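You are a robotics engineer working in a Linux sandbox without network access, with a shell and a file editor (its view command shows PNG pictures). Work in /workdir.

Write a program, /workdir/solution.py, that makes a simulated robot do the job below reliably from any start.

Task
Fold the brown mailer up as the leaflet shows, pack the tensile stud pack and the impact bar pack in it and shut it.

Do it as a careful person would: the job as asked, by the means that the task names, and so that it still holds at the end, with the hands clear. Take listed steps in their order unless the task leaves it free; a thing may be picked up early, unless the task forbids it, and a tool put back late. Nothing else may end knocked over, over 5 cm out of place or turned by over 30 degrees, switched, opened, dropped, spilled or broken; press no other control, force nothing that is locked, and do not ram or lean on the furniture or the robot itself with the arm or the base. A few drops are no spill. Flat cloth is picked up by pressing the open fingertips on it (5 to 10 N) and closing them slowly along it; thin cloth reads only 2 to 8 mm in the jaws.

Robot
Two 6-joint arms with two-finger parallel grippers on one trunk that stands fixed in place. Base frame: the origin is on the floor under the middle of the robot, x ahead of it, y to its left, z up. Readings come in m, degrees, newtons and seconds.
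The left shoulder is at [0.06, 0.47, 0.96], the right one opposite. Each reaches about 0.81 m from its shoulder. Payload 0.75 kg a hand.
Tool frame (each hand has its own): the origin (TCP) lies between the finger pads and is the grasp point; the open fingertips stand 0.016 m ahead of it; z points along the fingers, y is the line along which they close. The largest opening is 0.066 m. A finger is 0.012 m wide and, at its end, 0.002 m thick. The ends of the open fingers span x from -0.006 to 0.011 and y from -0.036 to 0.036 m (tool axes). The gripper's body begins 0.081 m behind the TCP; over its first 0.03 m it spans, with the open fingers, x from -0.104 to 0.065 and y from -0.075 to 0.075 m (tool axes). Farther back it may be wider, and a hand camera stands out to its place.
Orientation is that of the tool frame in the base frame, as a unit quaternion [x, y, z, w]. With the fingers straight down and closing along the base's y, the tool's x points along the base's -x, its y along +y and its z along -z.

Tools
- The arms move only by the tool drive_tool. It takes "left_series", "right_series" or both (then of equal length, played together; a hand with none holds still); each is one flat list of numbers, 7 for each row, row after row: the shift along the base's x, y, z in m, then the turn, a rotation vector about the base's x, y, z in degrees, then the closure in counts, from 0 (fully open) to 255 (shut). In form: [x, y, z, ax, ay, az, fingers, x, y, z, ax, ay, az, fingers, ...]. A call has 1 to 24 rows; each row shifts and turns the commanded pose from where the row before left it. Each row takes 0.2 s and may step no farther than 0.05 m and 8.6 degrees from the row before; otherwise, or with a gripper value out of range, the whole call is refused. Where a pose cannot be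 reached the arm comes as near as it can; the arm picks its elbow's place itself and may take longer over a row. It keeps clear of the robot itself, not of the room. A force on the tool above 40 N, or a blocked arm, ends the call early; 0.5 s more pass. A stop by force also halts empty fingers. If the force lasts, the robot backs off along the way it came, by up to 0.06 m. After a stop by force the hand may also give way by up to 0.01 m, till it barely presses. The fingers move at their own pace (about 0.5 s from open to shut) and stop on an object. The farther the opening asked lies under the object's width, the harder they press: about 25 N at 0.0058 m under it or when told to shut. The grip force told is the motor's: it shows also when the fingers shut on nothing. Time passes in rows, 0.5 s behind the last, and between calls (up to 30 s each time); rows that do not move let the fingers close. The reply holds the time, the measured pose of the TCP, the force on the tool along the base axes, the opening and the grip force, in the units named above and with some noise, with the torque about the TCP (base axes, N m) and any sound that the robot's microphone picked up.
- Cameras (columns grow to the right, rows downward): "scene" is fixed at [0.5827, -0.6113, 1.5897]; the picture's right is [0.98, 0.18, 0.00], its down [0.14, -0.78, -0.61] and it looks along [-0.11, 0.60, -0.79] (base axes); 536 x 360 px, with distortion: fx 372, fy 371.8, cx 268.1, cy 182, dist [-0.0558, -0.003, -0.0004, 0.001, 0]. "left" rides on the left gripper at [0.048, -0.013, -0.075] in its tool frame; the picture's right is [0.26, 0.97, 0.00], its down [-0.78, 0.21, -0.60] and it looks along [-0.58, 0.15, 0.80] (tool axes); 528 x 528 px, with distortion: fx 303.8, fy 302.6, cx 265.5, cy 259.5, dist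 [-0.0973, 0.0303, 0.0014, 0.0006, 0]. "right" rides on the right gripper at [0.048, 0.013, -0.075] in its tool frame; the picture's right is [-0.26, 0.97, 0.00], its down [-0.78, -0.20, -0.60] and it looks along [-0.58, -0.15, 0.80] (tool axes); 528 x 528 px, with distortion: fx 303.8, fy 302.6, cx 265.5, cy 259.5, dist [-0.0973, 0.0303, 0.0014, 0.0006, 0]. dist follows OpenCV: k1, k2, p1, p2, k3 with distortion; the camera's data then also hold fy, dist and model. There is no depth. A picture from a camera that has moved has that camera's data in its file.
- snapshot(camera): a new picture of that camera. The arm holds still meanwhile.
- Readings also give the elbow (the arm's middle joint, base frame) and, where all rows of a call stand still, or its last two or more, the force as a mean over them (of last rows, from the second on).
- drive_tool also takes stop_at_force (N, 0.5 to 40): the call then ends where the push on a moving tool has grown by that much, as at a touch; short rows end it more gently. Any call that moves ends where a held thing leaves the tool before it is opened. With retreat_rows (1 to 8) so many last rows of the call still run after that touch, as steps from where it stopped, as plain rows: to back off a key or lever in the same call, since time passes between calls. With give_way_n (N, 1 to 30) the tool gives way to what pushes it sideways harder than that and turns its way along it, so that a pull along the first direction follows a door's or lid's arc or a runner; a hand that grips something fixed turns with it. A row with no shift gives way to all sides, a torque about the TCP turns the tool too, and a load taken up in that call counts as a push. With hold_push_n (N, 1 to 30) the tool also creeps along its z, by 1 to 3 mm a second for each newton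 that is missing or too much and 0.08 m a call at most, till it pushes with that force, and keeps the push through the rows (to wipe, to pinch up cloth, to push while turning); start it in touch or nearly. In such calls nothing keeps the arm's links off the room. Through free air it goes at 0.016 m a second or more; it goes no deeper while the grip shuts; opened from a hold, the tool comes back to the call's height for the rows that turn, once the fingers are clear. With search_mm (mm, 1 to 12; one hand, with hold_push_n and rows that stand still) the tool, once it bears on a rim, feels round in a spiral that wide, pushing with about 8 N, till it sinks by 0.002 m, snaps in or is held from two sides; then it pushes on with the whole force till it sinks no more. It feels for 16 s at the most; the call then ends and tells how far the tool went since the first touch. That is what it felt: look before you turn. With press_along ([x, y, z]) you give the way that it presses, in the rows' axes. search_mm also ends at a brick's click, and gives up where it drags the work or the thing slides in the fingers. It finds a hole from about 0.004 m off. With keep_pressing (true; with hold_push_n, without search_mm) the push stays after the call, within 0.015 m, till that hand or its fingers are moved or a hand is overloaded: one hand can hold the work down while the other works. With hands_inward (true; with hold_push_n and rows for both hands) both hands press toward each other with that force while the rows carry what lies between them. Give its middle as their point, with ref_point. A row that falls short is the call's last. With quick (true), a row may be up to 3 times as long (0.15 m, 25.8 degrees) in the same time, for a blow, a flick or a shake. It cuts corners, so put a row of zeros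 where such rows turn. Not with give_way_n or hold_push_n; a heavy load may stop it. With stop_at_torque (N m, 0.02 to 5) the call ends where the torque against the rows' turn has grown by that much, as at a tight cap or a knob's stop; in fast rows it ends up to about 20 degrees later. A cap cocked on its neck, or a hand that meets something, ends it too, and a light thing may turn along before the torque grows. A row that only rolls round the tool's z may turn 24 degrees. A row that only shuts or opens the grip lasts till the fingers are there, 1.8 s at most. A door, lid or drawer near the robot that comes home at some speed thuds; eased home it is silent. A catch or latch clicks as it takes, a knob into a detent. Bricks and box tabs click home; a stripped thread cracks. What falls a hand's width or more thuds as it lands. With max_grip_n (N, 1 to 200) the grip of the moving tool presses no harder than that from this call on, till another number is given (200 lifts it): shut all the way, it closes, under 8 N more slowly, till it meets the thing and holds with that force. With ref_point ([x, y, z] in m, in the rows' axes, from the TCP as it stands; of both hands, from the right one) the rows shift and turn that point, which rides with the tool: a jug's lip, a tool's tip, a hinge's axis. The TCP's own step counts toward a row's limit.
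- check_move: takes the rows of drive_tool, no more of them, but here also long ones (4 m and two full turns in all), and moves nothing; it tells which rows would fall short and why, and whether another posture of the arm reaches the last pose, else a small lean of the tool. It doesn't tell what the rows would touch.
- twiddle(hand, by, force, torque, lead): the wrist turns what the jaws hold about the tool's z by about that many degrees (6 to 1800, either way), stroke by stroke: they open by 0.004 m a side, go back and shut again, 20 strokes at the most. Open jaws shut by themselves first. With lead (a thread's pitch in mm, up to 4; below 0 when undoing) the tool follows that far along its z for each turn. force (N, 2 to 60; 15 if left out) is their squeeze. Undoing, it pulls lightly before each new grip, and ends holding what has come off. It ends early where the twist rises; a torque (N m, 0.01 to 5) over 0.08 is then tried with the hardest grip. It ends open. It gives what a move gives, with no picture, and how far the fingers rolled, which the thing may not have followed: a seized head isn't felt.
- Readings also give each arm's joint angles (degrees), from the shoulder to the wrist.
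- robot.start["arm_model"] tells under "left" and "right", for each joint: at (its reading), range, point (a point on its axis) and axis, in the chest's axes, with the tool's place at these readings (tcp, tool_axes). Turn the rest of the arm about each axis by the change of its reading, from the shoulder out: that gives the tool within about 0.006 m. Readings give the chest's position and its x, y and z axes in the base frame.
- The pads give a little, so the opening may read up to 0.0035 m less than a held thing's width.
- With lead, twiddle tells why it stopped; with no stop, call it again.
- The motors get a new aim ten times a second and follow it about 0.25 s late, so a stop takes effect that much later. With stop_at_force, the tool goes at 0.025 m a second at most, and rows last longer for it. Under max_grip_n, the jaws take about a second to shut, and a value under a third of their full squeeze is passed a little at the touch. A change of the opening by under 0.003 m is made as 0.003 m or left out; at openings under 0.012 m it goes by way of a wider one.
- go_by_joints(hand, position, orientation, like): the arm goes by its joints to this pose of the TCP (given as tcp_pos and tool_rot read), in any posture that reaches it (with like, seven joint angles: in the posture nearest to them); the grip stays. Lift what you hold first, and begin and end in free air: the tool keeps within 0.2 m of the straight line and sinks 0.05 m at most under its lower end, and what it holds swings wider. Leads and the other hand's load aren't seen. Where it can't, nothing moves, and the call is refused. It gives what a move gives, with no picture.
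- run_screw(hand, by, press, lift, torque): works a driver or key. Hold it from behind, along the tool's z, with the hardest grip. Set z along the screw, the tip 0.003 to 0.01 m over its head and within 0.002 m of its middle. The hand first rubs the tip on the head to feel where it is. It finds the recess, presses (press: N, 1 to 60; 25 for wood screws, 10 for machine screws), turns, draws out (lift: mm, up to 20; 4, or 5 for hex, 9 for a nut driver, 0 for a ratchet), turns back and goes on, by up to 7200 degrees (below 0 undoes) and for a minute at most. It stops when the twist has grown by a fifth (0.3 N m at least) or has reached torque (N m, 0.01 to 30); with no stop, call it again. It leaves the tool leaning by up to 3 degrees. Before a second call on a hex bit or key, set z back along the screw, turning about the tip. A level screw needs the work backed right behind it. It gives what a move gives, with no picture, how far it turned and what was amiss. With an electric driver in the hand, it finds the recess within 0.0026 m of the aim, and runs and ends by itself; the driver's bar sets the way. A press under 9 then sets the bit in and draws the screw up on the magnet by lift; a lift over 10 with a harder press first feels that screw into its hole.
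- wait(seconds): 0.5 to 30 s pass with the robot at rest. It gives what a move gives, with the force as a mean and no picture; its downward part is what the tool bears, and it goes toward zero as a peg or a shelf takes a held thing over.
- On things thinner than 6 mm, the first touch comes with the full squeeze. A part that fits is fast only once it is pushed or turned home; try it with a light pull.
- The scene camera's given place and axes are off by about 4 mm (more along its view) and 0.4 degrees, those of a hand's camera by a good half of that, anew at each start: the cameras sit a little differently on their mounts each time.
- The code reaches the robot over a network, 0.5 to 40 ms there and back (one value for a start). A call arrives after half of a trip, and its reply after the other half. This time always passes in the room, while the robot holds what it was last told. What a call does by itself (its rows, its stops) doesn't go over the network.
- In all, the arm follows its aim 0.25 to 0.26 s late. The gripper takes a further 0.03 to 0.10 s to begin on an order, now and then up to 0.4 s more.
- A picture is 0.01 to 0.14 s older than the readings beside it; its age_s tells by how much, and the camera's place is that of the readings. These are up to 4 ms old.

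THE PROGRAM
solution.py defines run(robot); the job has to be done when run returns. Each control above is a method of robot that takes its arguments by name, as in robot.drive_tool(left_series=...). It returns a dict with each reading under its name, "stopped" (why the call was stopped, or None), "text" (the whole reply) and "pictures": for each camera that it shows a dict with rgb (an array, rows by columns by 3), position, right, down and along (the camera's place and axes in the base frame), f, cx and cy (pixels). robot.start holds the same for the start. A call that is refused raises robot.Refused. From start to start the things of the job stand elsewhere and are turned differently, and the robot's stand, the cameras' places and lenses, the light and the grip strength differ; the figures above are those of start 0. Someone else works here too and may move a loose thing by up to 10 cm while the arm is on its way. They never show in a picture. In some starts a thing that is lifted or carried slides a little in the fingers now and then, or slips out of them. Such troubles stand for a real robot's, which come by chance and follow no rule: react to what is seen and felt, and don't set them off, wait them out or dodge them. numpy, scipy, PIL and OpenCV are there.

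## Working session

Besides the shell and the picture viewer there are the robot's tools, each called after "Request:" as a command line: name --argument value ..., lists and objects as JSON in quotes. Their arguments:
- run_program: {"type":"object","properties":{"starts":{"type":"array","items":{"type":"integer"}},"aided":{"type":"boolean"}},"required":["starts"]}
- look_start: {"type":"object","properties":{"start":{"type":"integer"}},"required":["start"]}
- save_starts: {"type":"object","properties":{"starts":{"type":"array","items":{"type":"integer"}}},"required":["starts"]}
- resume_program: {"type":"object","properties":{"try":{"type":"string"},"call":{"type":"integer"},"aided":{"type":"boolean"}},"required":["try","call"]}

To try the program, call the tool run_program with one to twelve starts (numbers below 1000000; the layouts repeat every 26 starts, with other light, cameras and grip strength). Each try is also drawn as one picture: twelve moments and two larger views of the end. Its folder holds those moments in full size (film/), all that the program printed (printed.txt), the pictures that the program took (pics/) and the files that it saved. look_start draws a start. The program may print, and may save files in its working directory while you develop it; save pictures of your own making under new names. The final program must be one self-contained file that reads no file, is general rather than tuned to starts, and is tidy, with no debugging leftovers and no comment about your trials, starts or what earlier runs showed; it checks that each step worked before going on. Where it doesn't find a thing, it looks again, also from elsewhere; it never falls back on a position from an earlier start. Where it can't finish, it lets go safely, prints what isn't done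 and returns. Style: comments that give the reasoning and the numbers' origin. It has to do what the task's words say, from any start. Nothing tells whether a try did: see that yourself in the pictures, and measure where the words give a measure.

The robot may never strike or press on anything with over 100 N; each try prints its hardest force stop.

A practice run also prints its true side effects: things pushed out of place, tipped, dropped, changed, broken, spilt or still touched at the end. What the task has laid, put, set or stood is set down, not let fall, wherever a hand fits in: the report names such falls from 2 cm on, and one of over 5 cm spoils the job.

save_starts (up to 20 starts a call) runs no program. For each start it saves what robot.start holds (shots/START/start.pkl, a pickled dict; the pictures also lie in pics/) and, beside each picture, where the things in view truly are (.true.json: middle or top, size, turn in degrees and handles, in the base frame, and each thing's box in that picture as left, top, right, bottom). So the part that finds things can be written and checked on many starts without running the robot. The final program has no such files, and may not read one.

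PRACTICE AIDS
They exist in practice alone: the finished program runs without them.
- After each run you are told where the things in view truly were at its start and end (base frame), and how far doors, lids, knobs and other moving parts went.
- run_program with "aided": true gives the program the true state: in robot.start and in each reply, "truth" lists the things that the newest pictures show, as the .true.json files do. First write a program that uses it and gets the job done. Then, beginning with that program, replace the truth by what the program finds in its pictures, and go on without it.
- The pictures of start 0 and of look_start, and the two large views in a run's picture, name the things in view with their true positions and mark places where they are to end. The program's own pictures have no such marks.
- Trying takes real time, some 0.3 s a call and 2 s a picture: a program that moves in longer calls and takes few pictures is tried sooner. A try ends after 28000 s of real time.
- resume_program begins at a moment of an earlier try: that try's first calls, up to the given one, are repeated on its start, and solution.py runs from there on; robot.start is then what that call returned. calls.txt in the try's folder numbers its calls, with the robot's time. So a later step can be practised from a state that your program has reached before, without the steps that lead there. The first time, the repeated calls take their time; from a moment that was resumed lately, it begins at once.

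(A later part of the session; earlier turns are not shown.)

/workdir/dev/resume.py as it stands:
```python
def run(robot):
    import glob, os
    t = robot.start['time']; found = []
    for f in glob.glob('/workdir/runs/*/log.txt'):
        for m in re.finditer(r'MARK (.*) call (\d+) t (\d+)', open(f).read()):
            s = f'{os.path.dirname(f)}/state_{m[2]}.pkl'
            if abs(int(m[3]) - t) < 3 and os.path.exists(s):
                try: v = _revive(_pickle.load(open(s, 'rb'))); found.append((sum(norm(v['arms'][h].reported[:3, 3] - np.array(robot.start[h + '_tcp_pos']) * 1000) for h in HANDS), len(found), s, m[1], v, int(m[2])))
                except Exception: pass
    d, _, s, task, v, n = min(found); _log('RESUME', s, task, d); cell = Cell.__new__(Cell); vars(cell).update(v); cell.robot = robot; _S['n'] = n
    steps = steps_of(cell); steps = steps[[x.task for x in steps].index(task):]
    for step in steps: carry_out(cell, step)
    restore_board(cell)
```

```bash
cd /workdir; d=runs/111_start165; n=$(grep -n "MARK roll the left" $d/log.txt | cut -d: -f1); tail -n +$n $d/log.txt | grep -v "^[0-9]* travel\|^[0-9]* settle" | grep -n "look \|TRUE\|see \|MARK\|FAILED\|move \|at hand\|=====\|!!" | cut -c1-260 | head -70
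```

```text
1:MARK roll the left wall in call 477 t 994
2:===== roll the left wall in call 477 t 994
14:  look 499 box [378.   53.4 -85.5] front=88 back=87 lid=-18 lfe=93 lbe=91 liw=18 rfe=90 rbe=90 row=89 rwt=81 riw=99
15:      TRUE [374.  56.] -86.0 tilt 0 left back ear=90 back wall=88 left inner wall=18 right front ear=90 left front ear=93 lid=-19 front wall=88 right back ear=90 right outer wall=90 right wall top=80 right inner wall=99
20:  look 509 box [378.2  53.4 -85.9] front=87 back=87 lid=-19 lfe=93 lbe=90 low=42 liw=20 rfe=90 rbe=90 row=89 rwt=81 riw=99
21:      TRUE [374.  56.] -86.0 tilt 0 left back ear=90 left outer wall=41 back wall=88 left inner wall=20 right front ear=90 left front ear=93 lid=-19 front wall=88 right back ear=90 right outer wall=90 right wall top=80 right inner wall=99
31:  !! 521 None heard: click, click
37:  look 531 box [385.4  34.6 -85.2] front=89 back=87 lid=-17 lfe=93 lbe=90 low=88 lwt=80 liw=99 rfe=90 rbe=90 row=89 rwt=81 riw=99
38:      TRUE [382.  38.] -85.0 tilt 0 left back ear=90 left outer wall=90 left wall top=80 back wall=89 left inner wall=99 right front ear=90 left front ear=90 lid=-19 front wall=89 right back ear=90 right outer wall=90 right wall top=80 right inner wall=99
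40:MARK pack the tensile stud pack call 531 t 1097
41:===== pack the tensile stud pack call 531 t 1097
42:  see ten [ 530. -230.  747.] -120 in box [275. 123.   5.] mat [ 286. -192.    7.] board [ 665. -228.  156.] ('TRUE', array([ 528., -226.,  748.]), 60.0, 0)
43:  see imp [ 646. -273.  757.] 156 in box [328. 235.  15.] mat [ 398. -141.   16.] board [ 666. -229.  156.] ('TRUE', array([ 644., -270.,  756.]), -24.0, 0)
44:move in ten 37 [380.  34. 752.] -85
46:  at hand True [ 0.2 -0.   0.2  0.5  0.2 -0.1]
50:  at hand True [ 0.9  0.   0.5  0.7 -0.5  0.3]
52:  at hand True [-0.   0.   0.  -0.   0.1 -0. ]
58:  see ten [379.  34. 752.] -85 in box [ 0. -6. 10.] mat [  -8. -114.   11.] board [ 666. -229.  156.] ('TRUE', array([376.,  37., 748.]), 95.0, 0)
62:  see ten [420.  39. 752.] -84 in box [-1. 35. 10.] mat [ 17. -82.  11.] board [ 666. -229.  156.] ('TRUE', array([417.,  43., 748.]), 96.0, 0)
66:  see ten [421.  39. 752.] -84 in box [-1. 36. 10.] mat [ 18. -81.  11.] board [ 666. -229.  156.] ('TRUE', array([418.,  43., 748.]), 96.0, 0)
68:MARK pack the impact bar pack call 584 t 1187
69:===== pack the impact bar pack call 584 t 1187
70:  see imp [ 647. -273.  757.] 156 in box [328. 235.  15.] mat [ 398. -141.   16.] board [ 666. -229.  156.] ('TRUE', array([ 644., -270.,  756.]), -24.0, 0)
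71:move in imp 18 [369.   3. 752.] 5
73:  at hand True [ 0.9 -0.1 -1.5  0.5  0.7 -0. ]
77:  at hand True [ 0.8  0.5 -1.4  0.1  0.2 -0.3]
79:  at hand True [ 0.1  0.  -0.1  0.1 -0.1 -0. ]
85:  see imp [369.   3. 752.] -176 in box [ 30. -19.  10.] mat [   7. -143.   11.] board [ 660. -225.  156.] ('TRUE', array([365.,   6., 748.]), 4.0, 0)
87:MARK fold the wings in call 612 t 1231
88:===== fold the wings in call 612 t 1231
89:  look 618 box [373.3 166.3 -91.9] front=89 back=88 lid=-18 lfe=90 lbe=90 low=88 lwt=80 liw=99 rfe=90 rbe=90 row=89 rwt=81 riw=99
90:      TRUE [371. 224.] -92.0 tilt 0 left back ear=90 left outer wall=90 left wall top=80 back wall=89 left inner wall=99 right front ear=90 left front ear=90 lid=-19 front wall=89 right back ear=90 right outer wall=90 right wall top=80 right inner wall=99
97:FAILED 631 the right arm cannot reach there ['action:3484', 'fold_wings:3196', 'move:660', 'row_to_pose:460', 'need:37']
104:  look 643 box [365.4 217.9 -87.1] front=90 back=90 lid=-14 lfe=90 lbe=90 low=88 lwt=80 liw=99 rfe=90 rbe=90 row=89 rwt=81 riw=99
105:      TRUE [362. 226.] -87.0 tilt 0 left back ear=90 left outer wall=90 left wall top=80 back wall=91 left inner wall=99 right front ear=90 left front ear=90 lid=-15 front wall=89 right back ear=90 right outer wall=90 right wall top=80 right inner wall=99
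107:FAILED 650 the mailer has moved ['position:2567', 'tow_mailer:2536', 'close_in:2547', 'glance:1522', 'need:37']
112:  look 660 box [365.3 223.2 -86.8] front=89 back=89 lid=-13 lfe=90 lbe=90 low=88 lwt=80 liw=99 rfe=90 rbe=90 row=89 rwt=81 riw=99
113:      TRUE [362. 226.] -87.0 tilt 0 left back ear=90 left outer wall=90 left wall top=80 back wall=91 left inner wall=99 right front ear=90 left front ear=90 lid=-15 front wall=89 right back ear=90 right outer wall=90 right wall top=80 right inner wall=99
120:  look 676 box [362.9  60.7 -84.5] front=90 back=89 lid=-13 lfe=90 lbe=90 low=88 lwt=80 liw=99 rfe=90 rbe=90 row=89 rwt=81 riw=99
121:      TRUE [360.  63.] -84.0 tilt 0 left back ear=90 left outer wall=90 left wall top=80 back wall=91 left inner wall=99 right front ear=90 left front ear=90 lid=-15 front wall=90 right back ear=90 right outer wall=90 right wall top=80 right inner wall=99
122:===== fold the wings in call 676 t 1328
123:  look 682 box [362.4  60.9 -84.5] front=90 back=89 lid=-13 lfe=90 lbe=90 low=88 lwt=80 liw=99 rfe=90 rbe=90 row=89 rwt=81 riw=99
124:      TRUE [360.  63.] -84.0 tilt 0 left back ear=90 left outer wall=90 left wall top=80 back wall=91 left inner wall=99 right front ear=90 left front ear=90 lid=-15 front wall=90 right back ear=90 right outer wall=90 right wall top=80 right inner wall=99
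142:  look 714 box [307.6  36.  -70.6] front=89 back=91 lid=16 lfe=90 lbe=90 low=88 lwt=80 liw=99 lw=67 rfe=90 rbe=90 row=89 rwt=81 riw=99 rw=66
143:      TRUE [304.  39.] -70.0 tilt 0 left back ear=90 left outer wall=90 left wall top=80 back wall=91 left inner wall=99 left lid wing=66 right front ear=90 left front ear=90 lid=17 front wall=90 right back ear=90 right outer wall=90 right lid wing=66 righ
150:  look 736 box [363.4  39.5 -80.9] front=89 back=90 lid=16 lfe=90 lbe=90 low=88 lwt=80 liw=99 lw=64 rfe=90 rbe=90 row=89 rwt=81 riw=99 rw=64
151:      TRUE [360.  42.] -81.0 tilt 0 left back ear=90 left outer wall=90 left wall top=80 back wall=91 left inner wall=99 left lid wing=63 right front ear=90 left front ear=90 lid=16 front wall=90 right back ear=90 right outer wall=90 right lid wing=63 righ
152:===== fold the wings in call 736 t 1470
153:  look 742 box [363.1  39.4 -80.9] front=89 back=90 lid=16 lfe=90 lbe=90 low=88 lwt=80 liw=99 lw=63 rfe=90 rbe=90 row=89 rwt=81 riw=99 rw=63
154:      TRUE [360.  42.] -81.0 tilt 0 left back ear=90 left outer wall=90 left wall top=80 back wall=91 left inner wall=99 left lid wing=63 right front ear=90 left front ear=90 lid=16 front wall=90 right back ear=90 right outer wall=90 right lid wing=63 righ
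172:  look 775 box [356.2  38.  -79.4] front=90 back=91 lid=52 lfe=90 lbe=90 low=88 lwt=80 liw=99 lw=90 rfe=90 rbe=90 row=89 rwt=81 riw=99 rw=86
173:      TRUE [353.  41.] -79.0 tilt 0 left back ear=90 left outer wall=90 left wall top=80 back wall=91 left inner wall=99 left lid wing=88 right front ear=90 left front ear=90 lid=52 front wall=90 right back ear=90 right outer wall=90 right lid wing=88 righ
175:MARK lower the lid call 775 t 1579
177:MARK tuck the flap in call 775 t 1579
178:===== tuck the flap in call 775 t 1579
181:  !! 784 None right hand out of reach, approached as far as the arm can: row 4 (row 4: the arm would meet the robot's body; short by 0.005 m and 4.0 degrees)
182:FAILED 784 a row fell short: the arm would meet the robot's body ['action:3484', 'tuck_in:3280', 'arrive:1055', 'travel:1038', 'drive:595', 'after_shortfall:642']
187:  look 795 box [354.6  37.6 -79.2] front=90 back=91 lid=52 lfe=90 lbe=90 low=88 lwt=80 liw=99 lw=89 rfe=90 rbe=90 row=89 rwt=81 riw=99 rw=86
188:      TRUE [351.  40.] -79.0 tilt 0 left back ear=90 left outer wall=90 left wall top=80 back wall=91 left inner wall=99 left lid wing=88 right front ear=90 left front ear=90 lid=52 front wall=90 right back ear=90 right outer wall=90 right lid wing=88 righ
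189:===== tuck the flap in call 795 t 1609
199:  look 816 box [353.5  45.4 -78.1] front=90 back=91 lid=54 tuck=50 lfe=90 lbe=90 low=88 lwt=80 liw=99 lw=89 rfe=90 rbe=90 row=89 rwt=81 riw=99 rw=86
200:      TRUE [352.  41.] -78.0 tilt 0 left back ear=90 left outer wall=90 left wall top=80 back wall=91 left inner wall=99 left lid wing=88 right front ear=90 left front ear=90 lid=52 front wall=90 right back ear=90 right outer wall=90 tuck flap=50 right lid
213:  !! 834 stopped in row 1 (right hand): the held thing left the tool; the commanded pose is now the measured one
218:  look 846 box [338.   32.1 -75.2] front=91 back=91 lid=76 tuck=95 lfe=90 lbe=90 low=88 lwt=80 liw=99 lw=89 rfe=90 rbe=90 row=89 rwt=81 riw=99 rw=86
219:      TRUE [334.  35.] -75.0 tilt 0 left back ear=90 left outer wall=90 left wall top=80 back wall=91 left inner wall=99 left lid wing=89 right front ear=90 left front ear=90 lid=76 front wall=90 right back ear=90 right outer wall=90 tuck flap=100 right li
221:MARK shut the lid call 846 t 1717
222:===== shut the lid call 846 t 1717
227:  look 863 box [336.9  32.2 -75.2] front=89 back=92 lid=87 tuck=89 lfe=90 lbe=90 low=88 lwt=80 liw=99 lw=89 rfe=90 rbe=90 row=89 rwt=81 riw=99 rw=86
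228:      TRUE [334.  35.] -75.0 tilt 0 left back ear=90 left outer wall=90 left wall top=80 back wall=91 left inner wall=99 left lid wing=89 right front ear=90 left front ear=90 lid=91 front wall=89 right back ear=90 right outer wall=90 tuck flap=89 right lid
```

View /workdir/runs/111_start165/film.png

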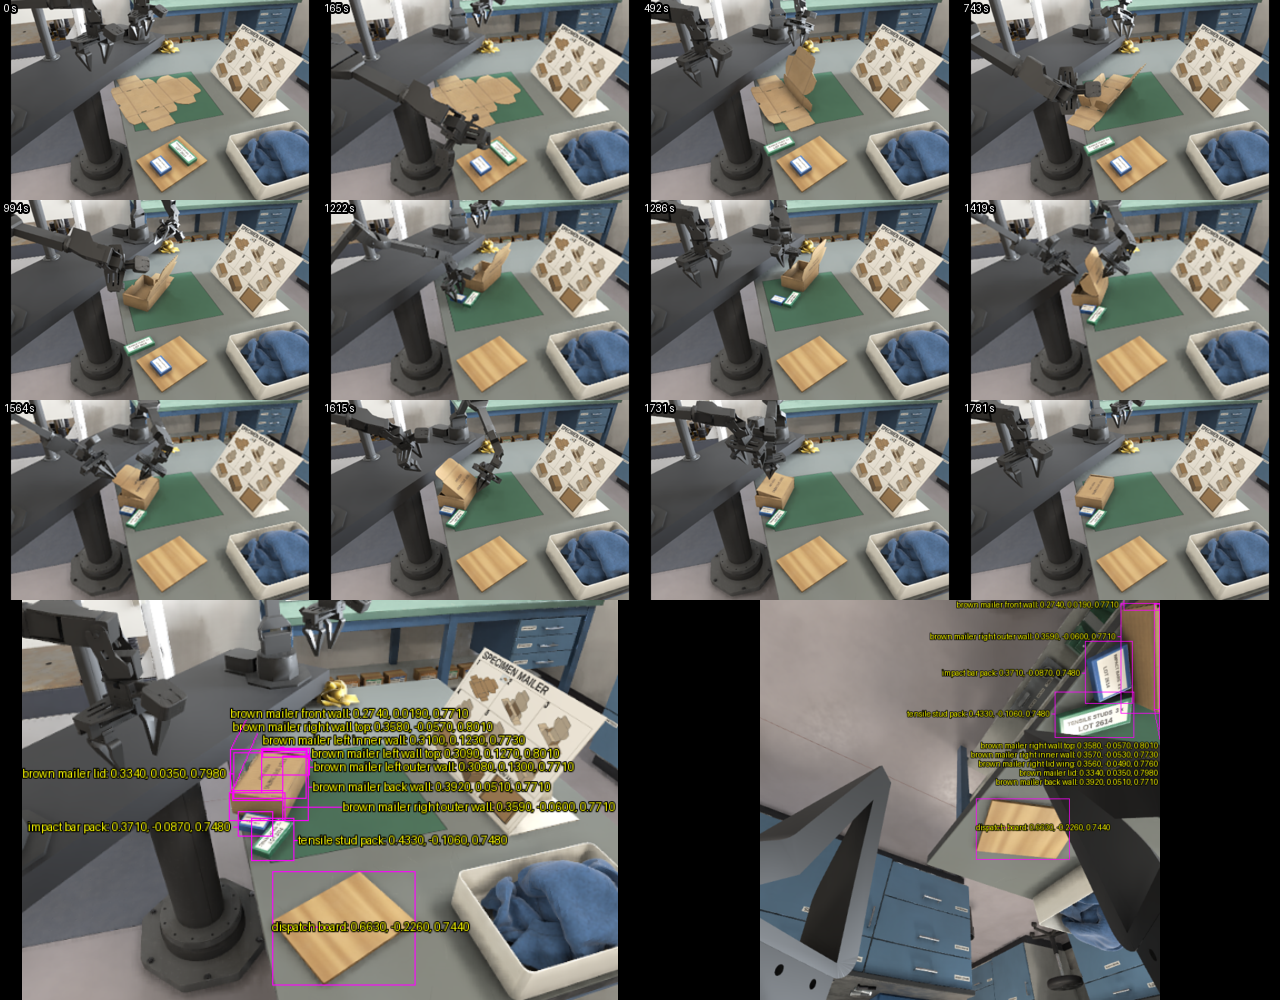

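```bash
cd /workdir; wc -l src/*.py; cat mk.sh; cat rep.sh; ls runs | tail -8
```

```text
   291 src/a_geometry.py
   416 src/b_robot.py
   376 src/c_planner.py
   334 src/d_vision.py
   271 src/e_looking.py
   661 src/f_folding.py
   221 src/g_placing.py
   572 src/h_packs.py
   181 src/i_closing.py
   110 src/j_job.py
  3433 total
# sh mk.sh [probe|resume]
cd /workdir; cat src/*.py > solution.py
[ -n "$1" ] && cat dev/probe.py >> solution.py
[ "$1" = resume ] && cat dev/resume.py >> solution.py
python -m py_compile solution.py; wc -l solution.py
# sh rep.sh N : summary of the last N tries
cd /workdir; date
for d in $(ls -td runs/* | head -$1 | sort); do echo "## $d $(tail -2 $d/printed.txt)"; [ -f $d/log.txt ] || continue; grep -A22 CRASH $d/log.txt | grep -v '\^\^\|~~'
awk '/^=====/{n=$0; sub(/^===== /,"",n); sub(/ call.*/,"",n); c[n]++; if(c[n]>1) print "  again:",$0} /^FAILED|^SKIPPED/{print "  "$0} /^move/{m=m" "$2"-"substr($3,1,1)$4} /^  !!/{ if($0!~/click/ && $0!~/held thing/) print substr($0,1,150)} END{print "  moves:"m}' $d/log.txt | cut -c1-220; grep -A1 "  look" $d/log.txt | tail -2 | grep "look\|TRUE" | cut -c1-330; done
109_start154
109_start155
110_start160
110_start161
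111_start162
111_start163
111_start164
111_start165
```

```bash
cd /workdir; cat src/a_geometry.py src/b_robot.py
```

```text
"""Folds a roll-end mailer, packs two specimen packs into it and shuts it.

The job in outline:
  1. Both hand cameras look at the flat blank from many postures, which calibrates the arms against it.
  2. The packs are brought to where the right hand can take them later.
  3. The mailer is folded in the leaflet's order: front and back wall, ears, double side walls. Flat card can't be
     pinched, so each flap is first pried up by friction on its edge while the other hand holds the base down. Card
     springs back, so each crease is folded well past its place and held there.
  4. The packs are set down in the box, the wings and the tuck flap go in, and the lid is pressed home.

A model of the mailer (its pose and the angle of each crease) is fitted to new pictures after every step. A step
counts as done only when that fit says so, and is repeated otherwise.

Units are mm, degrees and newtons. Poses are 4 x 4 matrices in the robot's base frame. The "box frame" lies in the
middle of the mailer's base panel, with x to its right, y towards its lid and z up.
"""
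import copy
import re
from collections import namedtuple
from contextlib import suppress
from functools import partial

import cv2
import numpy as np
from numpy.linalg import norm
from scipy import ndimage
from scipy.optimize import least_squares
from scipy.spatial.transform import Rotation


class Setback(Exception):
    """A move was stopped or couldn't be planned, or a check failed."""


def need(condition, reason):
    if not condition:
        raise Setback(reason)


def attempt(action, *args, **options):
    """Runs an action that may fail without harm, and tells whether it went through."""
    try:
        action(*args, **options)
    except Setback:
        return False
    return True


def repeat_until(done, action, tries, reason):
    for _ in range(tries):
        if done():
            return
        action()
    need(done(), reason)


# ----------------------------------------------------------------------------------------------------------------------
# Geometry
# ----------------------------------------------------------------------------------------------------------------------

EX, EY, EZ = np.eye(3)
ZERO = np.zeros(3)
LEVEL = EX + EY  # a factor that drops a vector's height
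IDENTITY = np.eye(4)


def vec(*values):
    return np.array(values, float)


def unit(v):
    return np.asarray(v, float) / norm(v)


def sin(degrees):
    return np.sin(np.radians(degrees))


def cos(degrees):
    return np.cos(np.radians(degrees))


def wrap(angle, span):
    return (angle + span / 2) % span - span / 2


def outside(value, low=-np.inf, high=np.inf):
    """By how much a value lies outside a range."""
    return np.maximum(np.maximum(low - value, value - high), 0)


def grid(*ranges):
    return np.stack(np.meshgrid(*[np.arange(*r) for r in ranges]), -1).reshape(-1, len(ranges)).astype(float)


def rot(turn):
    return Rotation.from_rotvec(np.radians(turn)).as_matrix()


def rotvec(R):
    return np.degrees(Rotation.from_matrix(R).as_rotvec())


def spin(axis, angles):
    """Rotation matrices about one axis for a whole array of angles."""
    K = np.cross(np.eye(3), axis)
    return np.eye(3) + sin(angles)[..., None, None] * K + (1 - cos(angles))[..., None, None] * (K @ K)


def nearest_rotation(M):
    U, _, V = np.linalg.svd(M)
    return U @ V


def frame(z, y):
    """The orientation with this z axis whose y axis comes closest to y."""
    z = unit(z)
    y = unit(y - z * np.dot(y, z))
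    return np.column_stack([np.cross(y, z), y, z])


def pose(R, position):
    T = np.eye(4)
    T[:3, :3], T[:3, 3] = R, position
    return T


def poses(R, positions):
    T = np.tile(IDENTITY, (*R.shape[:-2], 1, 1))
    T[..., :3, :3], T[..., :3, 3] = R, positions
    return T


def shift(offset):
    return pose(np.eye(3), offset)


def upright(position, yaw):
    return pose(rot(EZ * yaw), position)


def about(point, turn):
    R = rot(turn)
    return pose(R, point - R @ np.asarray(point, float))


def inverse(T):
    return pose(T[:3, :3].T, -T[:3, :3].T @ T[:3, 3])


def apply(T, points):
    return np.asarray(points, float) @ T[:3, :3].T + T[:3, 3]


def difference(A, B):
    """The shift and the turn that lead from pose A to pose B, as six numbers."""
    return np.r_[(B - A)[:3, 3], rotvec(B[:3, :3] @ A[:3, :3].T)]


def between(A, B, share):
    step = share * difference(A, B)
    return pose(rot(step[3:]) @ A[:3, :3], A[:3, 3] + step[:3])


def distance(A, B):
    return norm((A - B)[:3, 3])


def yaw_of(T):
    return np.degrees(np.arctan2(T[1, 0], T[0, 0]))


def heading(azimuth):
    return vec(cos(azimuth), sin(azimuth), 0)


def arc(centre, radius, angle, out, off=0.):
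    """A point of a flap that lies along `out` when flat and is raised by `angle`; `off` leads out of its underside."""
    return centre + radius * (cos(angle) * out + sin(angle) * EZ) + off * (sin(angle) * out - cos(angle) * EZ)


def box_gap(points, T, half_size):
    """Signed distances of points from a cuboid."""
    d = abs((points - T[:3, 3]) @ T[:3, :3]) - half_size
    return norm(np.maximum(d, 0), axis=-1) + np.minimum(d.max(-1), 0)


def rectangle(size):
    return vec((-1, -1), (1, -1), (1, 1), (-1, 1)) * size[:2] / 2


# ----------------------------------------------------------------------------------------------------------------------
# The mailer. All sizes are measured on the flat blank, in the box frame; a crease's angle is 0 when it lies flat.
# ----------------------------------------------------------------------------------------------------------------------

SKIN = 1.4  # half the card's thickness: the model's panels are mid-planes
BASE_X, BASE_Y = 98.3, 61.5  # half the base panel
EAR_X, TOP_X, INNER_X, SIDE_END = 94.9, 157.4, 164.1, 221.7  # creases of a side, and its free edge
FRONT_END, LID_Y, TUCK_Y = 120.4, 120.6, 240.1  # free edge of the front wall; creases of the lid and the tuck flap
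WALL_HEIGHT = 59.1

Panel = namedtuple('Panel', 'parent crease axis outline')


class Side:
    """The left or right end of the mailer, with its panels' names and the hand that folds it."""

    def __init__(self, hand, sign):
        self.hand, self.sign, self.out = hand, sign, sign * EX
        self.front_ear, self.back_ear, self.wing = hand + ' front ear', hand + ' back ear', hand + ' wing'
        self.ears = (self.back_ear, self.front_ear)
        self.walls = self.outer, self.top, self.inner = hand + ' outer wall', hand + ' wall top', hand + ' inner wall'
        # The double wall's three creases when it is rolled in, and when it has sprung open again.
        self.rolled = dict(zip(self.walls, (90., 81., 99.)))
        self.sprung = dict(zip(self.walls, (50., 55., 48.)))


LEFT, RIGHT = SIDES = Side('left', -1), Side('right', 1)


def blank_panels():
    def panel(parent, crease, out, outline):
        return Panel(parent, vec(*crease, 0), np.cross(vec(*out, 0), EZ), np.array(outline, float))

    def mirrored(half):
        return half + [(-x, y) for x, y in half[::-1]]

    front = [(95.3, -BASE_Y), (95.3, -FRONT_END), (10.5, -FRONT_END), (9.1, -115.2), (5.3, -111.3)]
    tuck = [(82.5, TUCK_Y), (82.5, 270.6), (80.8, 279), (76.1, 286.2), (68.9, 290.9), (60.5, 292.6)]
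    ear = vec((EAR_X, 64.3), (149, 64.3), (152.5, 68), (152.5, 102.5), (128, 116.5), (EAR_X, 118.7))
    outer = vec((BASE_X, -63), (TOP_X, -63), (TOP_X, 63), (BASE_X, 63))
    top = vec((TOP_X, -59.7), (INNER_X, -59.7), (INNER_X, 59.7), (TOP_X, 59.7))
    inner = vec((INNER_X, -59.7), (SIDE_END, -56.5), (SIDE_END, 56.5), (INNER_X, 59.7))
    wing = vec((87, 123), (100, 125), (110, 131.5), (120, 142.5), (130, 157.5), (137.2, 173), (137.2, 215.8),
               (87, 233.7))
    panels = {'base': panel(None, (0, 0), (1, 0), mirrored([(BASE_X, -BASE_Y), (BASE_X, BASE_Y)])),
              'front': panel('base', (0, -BASE_Y), (0, -1), mirrored(front)),
              'back': panel('base', (0, BASE_Y), (0, 1), mirrored([(95.3, BASE_Y), (95.3, LID_Y)])),
              'lid': panel('back', (0, LID_Y), (0, 1), mirrored([(87.3, LID_Y), (87.3, TUCK_Y)])),
              'tuck': panel('lid', (0, TUCK_Y), (0, 1), mirrored(tuck))}
    for side in SIDES:
        for name, parent, x, outline in ((side.front_ear, 'front', EAR_X, ear * (1, -1)),
                                         (side.back_ear, 'back', EAR_X, ear), (side.outer, 'base', BASE_X, outer),
                                         (side.top, side.outer, TOP_X, top), (side.inner, side.top, INNER_X, inner),
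                                         (side.wing, 'lid', 87, wing)):
            panels[name] = panel(parent, (side.sign * x, 0), (side.sign, 0), outline * (side.sign, 1))
    return panels


PANELS = blank_panels()
CREASES = tuple(PANELS)[1:]  # each crease has the name of the panel that it carries
EARS = RIGHT.ears + LEFT.ears
WINGS = (LEFT.wing, RIGHT.wing)
COVER = ('back', 'lid', 'tuck') + WINGS
SLOTS = [vec((89.6, 19.6), (93.7, 19.6), (93.7, 44.8), (89.6, 44.8)) * (sx, sy) for sx in (-1, 1) for sy in (-1, 1)]


def panel_poses(angles, box=IDENTITY):
    T = {'base': box}
    for name in CREASES:
        panel = PANELS[name]
        T[name] = T[panel.parent] @ about(panel.crease, panel.axis * angles.get(name, 0.))
    return T


def outer_face(angles, name, x, y, gap=0.):
    """Where the blank's point (x, y) on a panel's outer face has got to, and the direction that folds the panel."""
    T = panel_poses(angles)[name]
    return apply(T, (x, y, -SKIN - gap)), T[:3, 2]


def fill_points(outline, rim_step=7., inner_step=16.):
    """Points along a polygon's rim and, more sparsely, inside it."""
    points = [a + (b - a) * u for a, b in zip(outline, np.roll(outline, -1, 0))
              for u in np.arange(0, 1, 1 / np.ceil(norm(b - a) / rim_step))]
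    low, high = outline.min(0) + inner_step / 2, outline.max(0)
    points += [(x, y) for x in np.arange(low[0], high[0], inner_step) for y in np.arange(low[1], high[1], inner_step)
               if cv2.pointPolygonTest(outline.astype(np.float32), (x, y), True) > 4]
    return np.c_[points, np.zeros(len(points))]


PANEL_POINTS = {name: fill_points(panel.outline) for name, panel in PANELS.items()}


def card_points(box, angles, names=CREASES):
    """Points on those parts of these panels that stand off the bench and so can be in a hand's way."""
    T = panel_poses(angles)
    points = np.vstack([np.zeros((0, 3))] + [apply(T[name], PANEL_POINTS[name]) for name in names])
    return apply(box, points[points[:, 2] > 4])


# ----------------------------------------------------------------------------------------------------------------------
# The arms
# ----------------------------------------------------------------------------------------------------------------------

HANDS = ('left', 'right')
OTHER = {'left': 'right', 'right': 'left'}
SHOULDER = {'left': vec(60, 470, 960), 'right': vec(60, -470, 960)}
JOINTS = [0, 1, 3, 4, 5, 6]  # of the seven joints in the readings, the third never moves
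OPEN = 66.
TIP = vec(4.5, 0, 16)  # the middle between the fingertips, in the tool frame
DOWN = frame(-EZ, EY)
PARK = {'left': pose(DOWN, (330, 300, 1020)), 'right': pose(DOWN, (330, -300, 1020))}  # clear of the scene camera's view

# The servos act as springs with dry friction. These figures per joint are fitted to how far the joints trail their aim.
STIFFNESS = vec(1.45, 4.6, 4.3, .5, 1.25, .2)  # N m per degree
SAG = vec(0, .118, .132, .36, .36, 0)  # degrees per N m of the links' weight
FRICTION = vec(.305, .219, .391, .111, .096, .324)  # degrees of lag without load
LOAD_FRICTION = vec(0, .4, .11, .3, .26, 0)  # more degrees of lag for each degree of sag
SERVO_NOISE = vec(.09, .1, .15, .2, .17, .22)  # degrees that this model leaves unexplained


def closure_for(opening):
    return float(np.clip(255 * (1 - opening / OPEN), 0, 255))


class Chain:
    """An arm's kinematics, from robot.start['arm_model']."""

    def __init__(self, model, chest):
        self.zero = np.array(model['at'])[JOINTS]
        self.limits = np.array(model['range'])[JOINTS]
        self.points = np.array(model['point'])[JOINTS] * 1000 + chest
        self.axes = np.array([unit(model['axis'][j]) for j in JOINTS])
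        self.tool = pose(nearest_rotation(np.array(model['tool_axes']).T), np.array(model['tcp']) * 1000 + chest)

    def moved(self, T):
        chain = copy.copy(self)
        chain.points, chain.axes, chain.tool = apply(T, self.points), self.axes @ T[:3, :3].T, T @ self.tool
        return chain

    def links(self, q):
        """The tool's pose, and a point on and the direction of each joint's axis."""
        T, points, axes = IDENTITY, [], []
        for point, axis, angle in zip(self.points, self.axes, q - self.zero):
            points.append(apply(T, point))
            axes.append(T[:3, :3] @ axis)
            T = T @ about(point, axis * angle)
        return T @ self.tool, np.array(points), np.array(axes)

    def pose(self, q):
        return self.links(q)[0]

    def jacobian(self, q):
        T, points, axes = self.links(q)
        return T, np.vstack([np.radians(np.cross(axes, T[:3, 3] - points).T), axes.T])

    def levers(self, q, point):
        """Each joint's torque (N m) for a newton along x, y and z at a point of the tool."""
        T, points, axes = self.links(q)
        return np.cross(axes, apply(T, point) - points) / 1000

    def weight_torques(self, q):
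        """Upper arm, forearm and hand count as point masses of 0.8, 1.11 and 1.12 kg."""
        T, points, axes = self.links(q)
        upper = unit(points[2] - points[1])
        masses = ((points[1] + 226 * upper - 24 * np.cross(axes[1], upper), .8, 1),
                  (points[2] + (points[4] - points[2]) * .49, 1.11, 2), (apply(T, (0, 0, -106)), 1.12, 5))
        return sum((np.cross(centre - points, -EZ * 9.81e-3 * mass) * axes).sum(1) * (np.arange(6) <= last_joint)
                   for centre, mass, last_joint in masses)

    def solve(self, target, q):
        """The joint angles near q that reach the target, and the error that is left."""
        for _ in range(60):
            T, J = self.jacobian(q)
            error = difference(T, target)
            if abs(error).max() < 1e-3:
                break
            step = np.linalg.solve(J.T @ J + 1e-4 * np.eye(6), J.T @ error)
            q = q + step / max(1, abs(step).max() / 15)
        return q, abs(error).max()

    def postures(self, T):
        """Closed form for many tool poses at once: joint angles, wrist and elbow points, and the reach to spare."""
        tool, points, axes = self.links(np.zeros(6))
        shoulder, ahead = points[1], np.cross(axes[1], EZ)
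        upper, fore = points[2] - shoulder, points[4] - points[2]
        a, b = norm(upper), norm(fore)
        wrist = T[:, :3, :3] @ apply(inverse(tool), points[4]) + T[:, :3, 3]
        d = wrist - shoulder
        azimuth = np.degrees(np.arctan2(d @ axes[1], d @ ahead))
        level = np.hypot(d @ axes[1], d @ ahead)
< truncated lines 383-414 >
...se
        self.adrift = False  # whether `sent` has become uncertain
        # A Kalman filter for each joint follows its bias (degrees) and its friction (a factor on the model's).
        self.servo = np.c_[np.zeros(6), np.ones(6)]
        self.servo_cov = np.tile(np.diag([.2, .25]) ** 2, (6, 1, 1))
        self.friction = FRICTION
        self.q_stuck = self.q  # where each joint last came to rest
        self.direction, self.stroke, self.travelled = np.zeros(6), np.zeros(6), 0.

    def read(self, reply):
        """Takes in the readings. The joint angles are rounded, so the finer pose reading refines them."""
        R = Rotation.from_quat(reply[self.hand + '_tool_rot']).as_matrix()
        self.reported = pose(R, np.array(reply[self.hand + '_tcp_pos']) * 1000)
        q = np.array(reply[self.hand + '_joint angles'])[JOINTS]
        T, J = self.nominal.jacobian(q)
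        weight = vec(10, 10, 10, 15, 15, 15)  # one over the readings' steps, like the 30 of the joints below
        J = J * weight[:, None]
        self.q = q + np.linalg.solve(J.T @ J + 30 ** 2 * np.eye(6), J.T @ (difference(T, self.reported) * weight))
        self.opening, self.squeeze = reply[self.hand + '_grip_width'] * 1000, reply[self.hand + '_grip_force']

    @property
    def pose(self):
        return self.chain.pose(self.q + self.offset)

    @property
    def goal(self):
        return self.chain.pose(self.q_goal + self.offset)

    @property
    def goal_opening(self):
        return OPEN * (1 - self.closure / 255)

    @property
    def miss(self):
        return norm(apply(self.pose, TIP) - apply(self.goal, TIP))

    @property
    def force(self):
        """The force exerted, from the joints' deflection. Each joint counts by how well its friction is known."""
        weight = 1 / (STIFFNESS * vec(.15, .5, .4, .3, .25, .3))
        levers = self.chain.levers(self.q + self.offset, self.point) * weight[:, None]
        return self.push + np.linalg.lstsq(levers, STIFFNESS * (self.q_goal - self.q) * weight, rcond=None)[0]

    def row_to_pose(self, T):
        q, error = self.chain.solve(T, self.q_goal + self.offset)
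        q = q - self.offset
        need(error < .5 and not outside(q, *self.chain.limits.T).any(), f'the {self.hand} arm cannot reach there')
        return self.row_to_joints(q)

    def row_to_joints(self, q):
        """Friction opposes each joint's last motion, so this keeps track of its direction."""
        step = q - self.q_stuck
        moves = abs(step) > (.03, .03, .04, .1, .1, .2)
        direction = np.where(moves, np.sign(step), self.direction)
        self.stroke = np.where(direction == self.direction, self.stroke, 0) + abs(step) * moves
        self.direction, self.q_stuck = direction, np.where(moves, q, self.q_stuck)
        self.travelled += abs(q - self.q_goal)[:5].max()
        self.q_goal = q
        return self.row()

    def row(self):
        """The commanded pose and closure that bring about the present goal and push."""
        q = self.q_goal + self.offset
        give = self.chain.levers(q, self.point) @ self.push / STIFFNESS
        sag = -SAG * self.chain.weight_torques(q)
        self.friction = self.direction * (FRICTION + LOAD_FRICTION * abs(sag + give * SAG * STIFFNESS))
        self.command = self.nominal.pose(self.q_goal + sag + self.servo[:, 0] + self.friction * self.servo[:, 1] + give)
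        return self.same_row()

    def same_row(self):
        return self.command, self.closure

    def halt(self):
        """At a stop the robot drops its command and holds the arm where it is."""
        self.sent = self.nominal.pose(self.q - SAG * self.chain.weight_torques(self.q + self.offset))
        self.adrift = True

    def rest(self):
        self.q_goal = self.q_stuck = self.q
        self.push, self.stroke, self.command = ZERO, np.zeros(6), self.sent

    def learn(self):
        """Updates the servo model after a move through free air."""
        self.adrift |= bool(self.miss > 14 or abs(self.servo[:, 0]).max() > 1.5)  # more than friction explains
        if not self.adrift:
            self.servo_cov[:, 0, 0] += min(self.travelled, 60) * .0005 + .0002  # the bias changes with the posture
            self.travelled = 0.
            for j in np.flatnonzero(self.stroke > .3):  # only a joint that has broken loose shows its friction
                H, P = vec(1, self.friction[j]), self.servo_cov[j]
                gain = P @ H / (H @ P @ H + SERVO_NOISE[j] ** 2)
                self.servo[j] += gain * np.clip(self.q_goal[j] - self.q[j], -.8, .8)
                P -= np.outer(gain, H @ P)
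        self.q_stuck, self.stroke = self.q, np.zeros(6)

    def anchor(self, T):
        """Starts afresh from a commanded pose that is known exactly."""
        self.sent, self.adrift = T, False
        self.rest()
        self.servo[:, 0] = self.servo_cov[:, 0] = self.servo_cov[:, :, 0] = 0
        self.servo_cov[:, 0, 0] = .2 ** 2


# ----------------------------------------------------------------------------------------------------------------------
# The robot and what it knows of its workplace
# ----------------------------------------------------------------------------------------------------------------------

BENCH_HEIGHT = 741.4  # of the blank's mid-plane, as a first guess for the calibration
MAT_SIZE = vec(400, 400)
BOARD_SIZE = vec(150, 200, 10)
BENCH_EDGE, BENCH_END = -235, 600  # y and x of the bench's edges from the middle of the mat, which is square to them
ROWS_PER_CALL, ROW_SHIFT, ROW_TURN, ROW_TIME = 24, 49., 8.5, .2  # just within the limits of drive_tool

Goal = namedtuple('Goal', 'pose force opening', defaults=(None, None))  # a force is in the box frame; None keeps it
Solid = namedtuple('Solid', 'pose half_size')


class Cell:
    def __init__(self, robot):
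        self.robot = robot
        self.arms = {hand: Arm(hand, robot.start) for hand in HANDS}
        self.scene_correction = IDENTITY  # leads from the scene camera's given pose to its calibrated one
        self.box = upright((0, 0, BENCH_HEIGHT), 0)
        self.angles = dict.fromkeys(CREASES, 0.)
        self.mat = self.board = self.board_home = None  # poses of their top faces
        self.board_pushed = ZERO
        self.packs = []
        self.latched = set()  # the sides whose tabs are home, by their hands
        self.clicks = 0
        self.tab_presses = 0
        self.lid_pressed = False
        self.holder = None  # the hand that holds the mailer while the other works, and its downward push
        self.carrying = False
        # After a stop by force the step goes on more gently, after a row that fell short with wider margins.
        self.ease, self.wariness = 1., 0

    def lying_at(self, x, y, yaw):
        return upright((x, y, self.box[2, 3]), yaw)

    def angles_with(self, changes):
        return {**self.angles, **changes}

    def tall_things(self):
        """The leaflet's stand rises from just behind the mat and leans back by 25 degrees."""
        if self.mat is None:
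            return []
        return [Solid(self.mat @ pose(rot(-25 * EX), (0, 216, 0)) @ shift((0, 50, 148)), vec(300, 50, 150))]

    def low_things(self):
        if self.board is None:
            return []
        board = Solid(self.board @ shift(-EZ * BOARD_SIZE / 2), BOARD_SIZE / 2)
        return [board] + [pack.solid for pack in self.packs if pack.seen and not pack.packed]

    def call(self, control, **arguments):
        reply = getattr(self.robot, control)(**arguments)
        if 'left_tcp_pos' in reply:
            for arm in self.arms.values():
                arm.read(reply)
        self.clicks += sum(line.count('click') for line in reply['text'].split('\n') if line.startswith('heard'))
        return reply

    def wait(self, seconds):
        self.call('wait', seconds=seconds)

    def drive(self, rows, **options):
        """Plays each hand's rows (commanded pose, closure), cut into steps and calls of the allowed size."""
        paths = {hand: [(self.arms[hand].sent, 0)] for hand in rows}
        length = 0
        for row in zip(*rows.values()):
            steps = np.array([difference(path[-1][0], T) for path, (T, _) in zip(paths.values(), row)])
            parts = int(max(norm(steps[:, :3], axis=1).max() / ROW_SHIFT, norm(steps[:, 3:], axis=1).max() / ROW_TURN))
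            parts += 1
            length += parts
            for path, (T, closure) in zip(paths.values(), row):
                path += [(between(path[-1][0], T, (k + 1) / parts), closure) for k in range(parts)]
        for first in range(0, length, ROWS_PER_CALL):
            last = min(first + ROWS_PER_CALL, length)
            series = {hand + '_series': self.series(path[first:last + 1]) for hand, path in paths.items()}
            reply = self.call('drive_tool', **series, **options)
            for hand, path in paths.items():
                self.arms[hand].sent = path[last][0]
            left_over = self.after_stop(reply, paths, first, length) or self.after_shortfall(reply, paths, first)
            if left_over:
                return self.drive(left_over, **options)

    @staticmethod
    def series(path):
        return [float(x) for (A, _), (B, closure) in zip(path, path[1:])
                for x in (*(difference(A, B) / (1000, 1000, 1000, 1, 1, 1)).round(7), closure)]

    def after_stop(self, reply, paths, first, length):
        """Card that slides out from between the jaws also stops a call; then the remaining rows are returned."""
        reason = reply['stopped']
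        if not reason:
            return None
        for arm in self.arms.values():
            arm.halt()
        if 'held thing' in reason and not self.carrying:
            k = min(first + int(re.search(r'row (\d+)', reason)[1]) + 1, length)
            return {hand: paths[hand][k:] if hand in paths else [arm.same_row()] * (length + 1 - k)
                    for hand, arm in self.arms.items()}
        for arm in self.arms.values():
            arm.rest()
        self.ease = max(.7, self.ease * .87)
        raise Setback(reason.split(';')[0])

    def after_shortfall(self, reply, paths, first):
        """A row that falls short ends its call. Near a joint limit that is slight, and the remaining rows follow."""
        shortfalls = re.findall(r'(left|right) hand out of reach[^(]*\(row (\d+): ([^;]*); '
                                r'short by ([\d.]+) m and ([\d.]+) deg', reply['text'])
        if not shortfalls:
            return None
        k = first + int(shortfalls[0][1])
        for hand, path in paths.items():
            self.arms[hand].sent = path[k][0]
        slight = True
        for hand, _, why, metres, degrees in shortfalls:
            arm = self.arms[hand]
            back = difference(arm.sent, paths[hand][k - 1][0])
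            way, turn = (v * min(1, most / (norm(v) + 1e-9))
                         for v, most in ((back[:3], float(metres) * 1000), (back[3:], float(degrees))))
            arm.sent, arm.adrift = pose(rot(turn) @ arm.sent[:3, :3], arm.sent[:3, 3] + way), True
            slight &= 'posture' in why and float(metres) < .004 and float(degrees) < 7
        if slight:
            return {hand: path[k + 1:] for hand, path in paths.items()}
        for hand in paths:
            self.arms[hand].rest()
        self.wariness += 6
        raise Setback('a row fell short: ' + shortfalls[0][2])

    def move(self, goals, speed=150., turn=30., hold=0, free=False):
        """Moves each hand's working point straight from goal to goal. `free` says that it ends touching nothing."""
        rows = {hand: [] for hand in goals}
        for leg in zip(*goals.values()):
            legs = [(self.arms[hand], self.arms[hand].goal, goal) for hand, goal in zip(goals, leg)]
            seconds = max(max(norm(apply(goal.pose, TIP) - apply(start, TIP)) / speed,
                              norm(difference(start, goal.pose)[3:]) / turn) for _, start, goal in legs)
            count = max(1, int(np.ceil(seconds / ROW_TIME - 1e-6)))
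            for arm, start, goal in legs:
                push, closure, point = arm.push, arm.closure, shift(arm.point)
                for share in np.arange(1, count + 1) / count:
                    if goal.force is not None:
                        arm.push = push + share * (self.box[:3, :3] @ goal.force - push)
                    if goal.opening is not None:
                        arm.closure = closure + share * (closure_for(goal.opening) - closure)
                    T = between(start @ point, goal.pose @ point, share) @ inverse(point)
                    rows[arm.hand].append(arm.row_to_pose(T))
                    if self.holder and self.holder[0] not in goals:
                        # The holder takes up most of the sideways push, and the mat's friction the rest.
                        holder = self.arms[self.holder[0]]
                        holder.push = -EZ * self.holder[1] - .7 * arm.push * LEVEL
                        rows.setdefault(holder.hand, []).append(holder.row())
        self.drive({hand: row + [self.arms[hand].same_row()] * hold for hand, row in rows.items()})
        if free:
            for hand in goals:
                self.arms[hand].learn()

    def anchor(self, hand):
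        """Rows are relative, so a doubt about the commanded pose stays until go_by_joints sets it outright."""
        arm = self.arms[hand]
        here = arm.reported
        for way in (EZ * 15, -here[:3, 2] * 30, (EZ + unit(SHOULDER[hand] - here[:3, 3])) * 30):
            T = shift(way) @ here
            try:
                self.call('go_by_joints', hand=hand, position=(T[:3, 3] / 1000).tolist(),
                          orientation=Rotation.from_matrix(T[:3, :3]).as_quat().tolist(),
                          like=np.insert(arm.q, 2, 0).tolist())
            except self.robot.Refused:
                continue
            return arm.anchor(T)

    def hand_camera(self, hand, T, opening=OPEN):
        """A hand's camera with the tool at T, and what hides its view."""
        arm, other = self.arms[hand], self.arms[OTHER[hand]]
        camera = copy.copy(arm.camera)
        camera.hand, camera.pose = hand, T @ arm.camera_mount
        camera.clear_pixels = pixels_beside_fingers(camera, T, opening)
        camera.blockers = swept_balls(other, [(other.pose, other.opening)])
        return camera

    def snapshot(self, name):
        picture = self.call('snapshot', camera=name)['pictures'][name]
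        if name in self.arms:
            arm = self.arms[name]
            camera = self.hand_camera(name, arm.pose, arm.opening)
            camera.q = arm.q
        else:
            camera = Camera(picture)
            camera.pose = self.scene_correction @ camera.pose
            camera.blockers = np.vstack([swept_balls(arm, [(arm.pose, arm.opening)]) for arm in self.arms.values()])
        camera.image = cv2.GaussianBlur(picture['rgb'].astype(np.float32), (0, 0), .7)  # against the grain
        return camera
```

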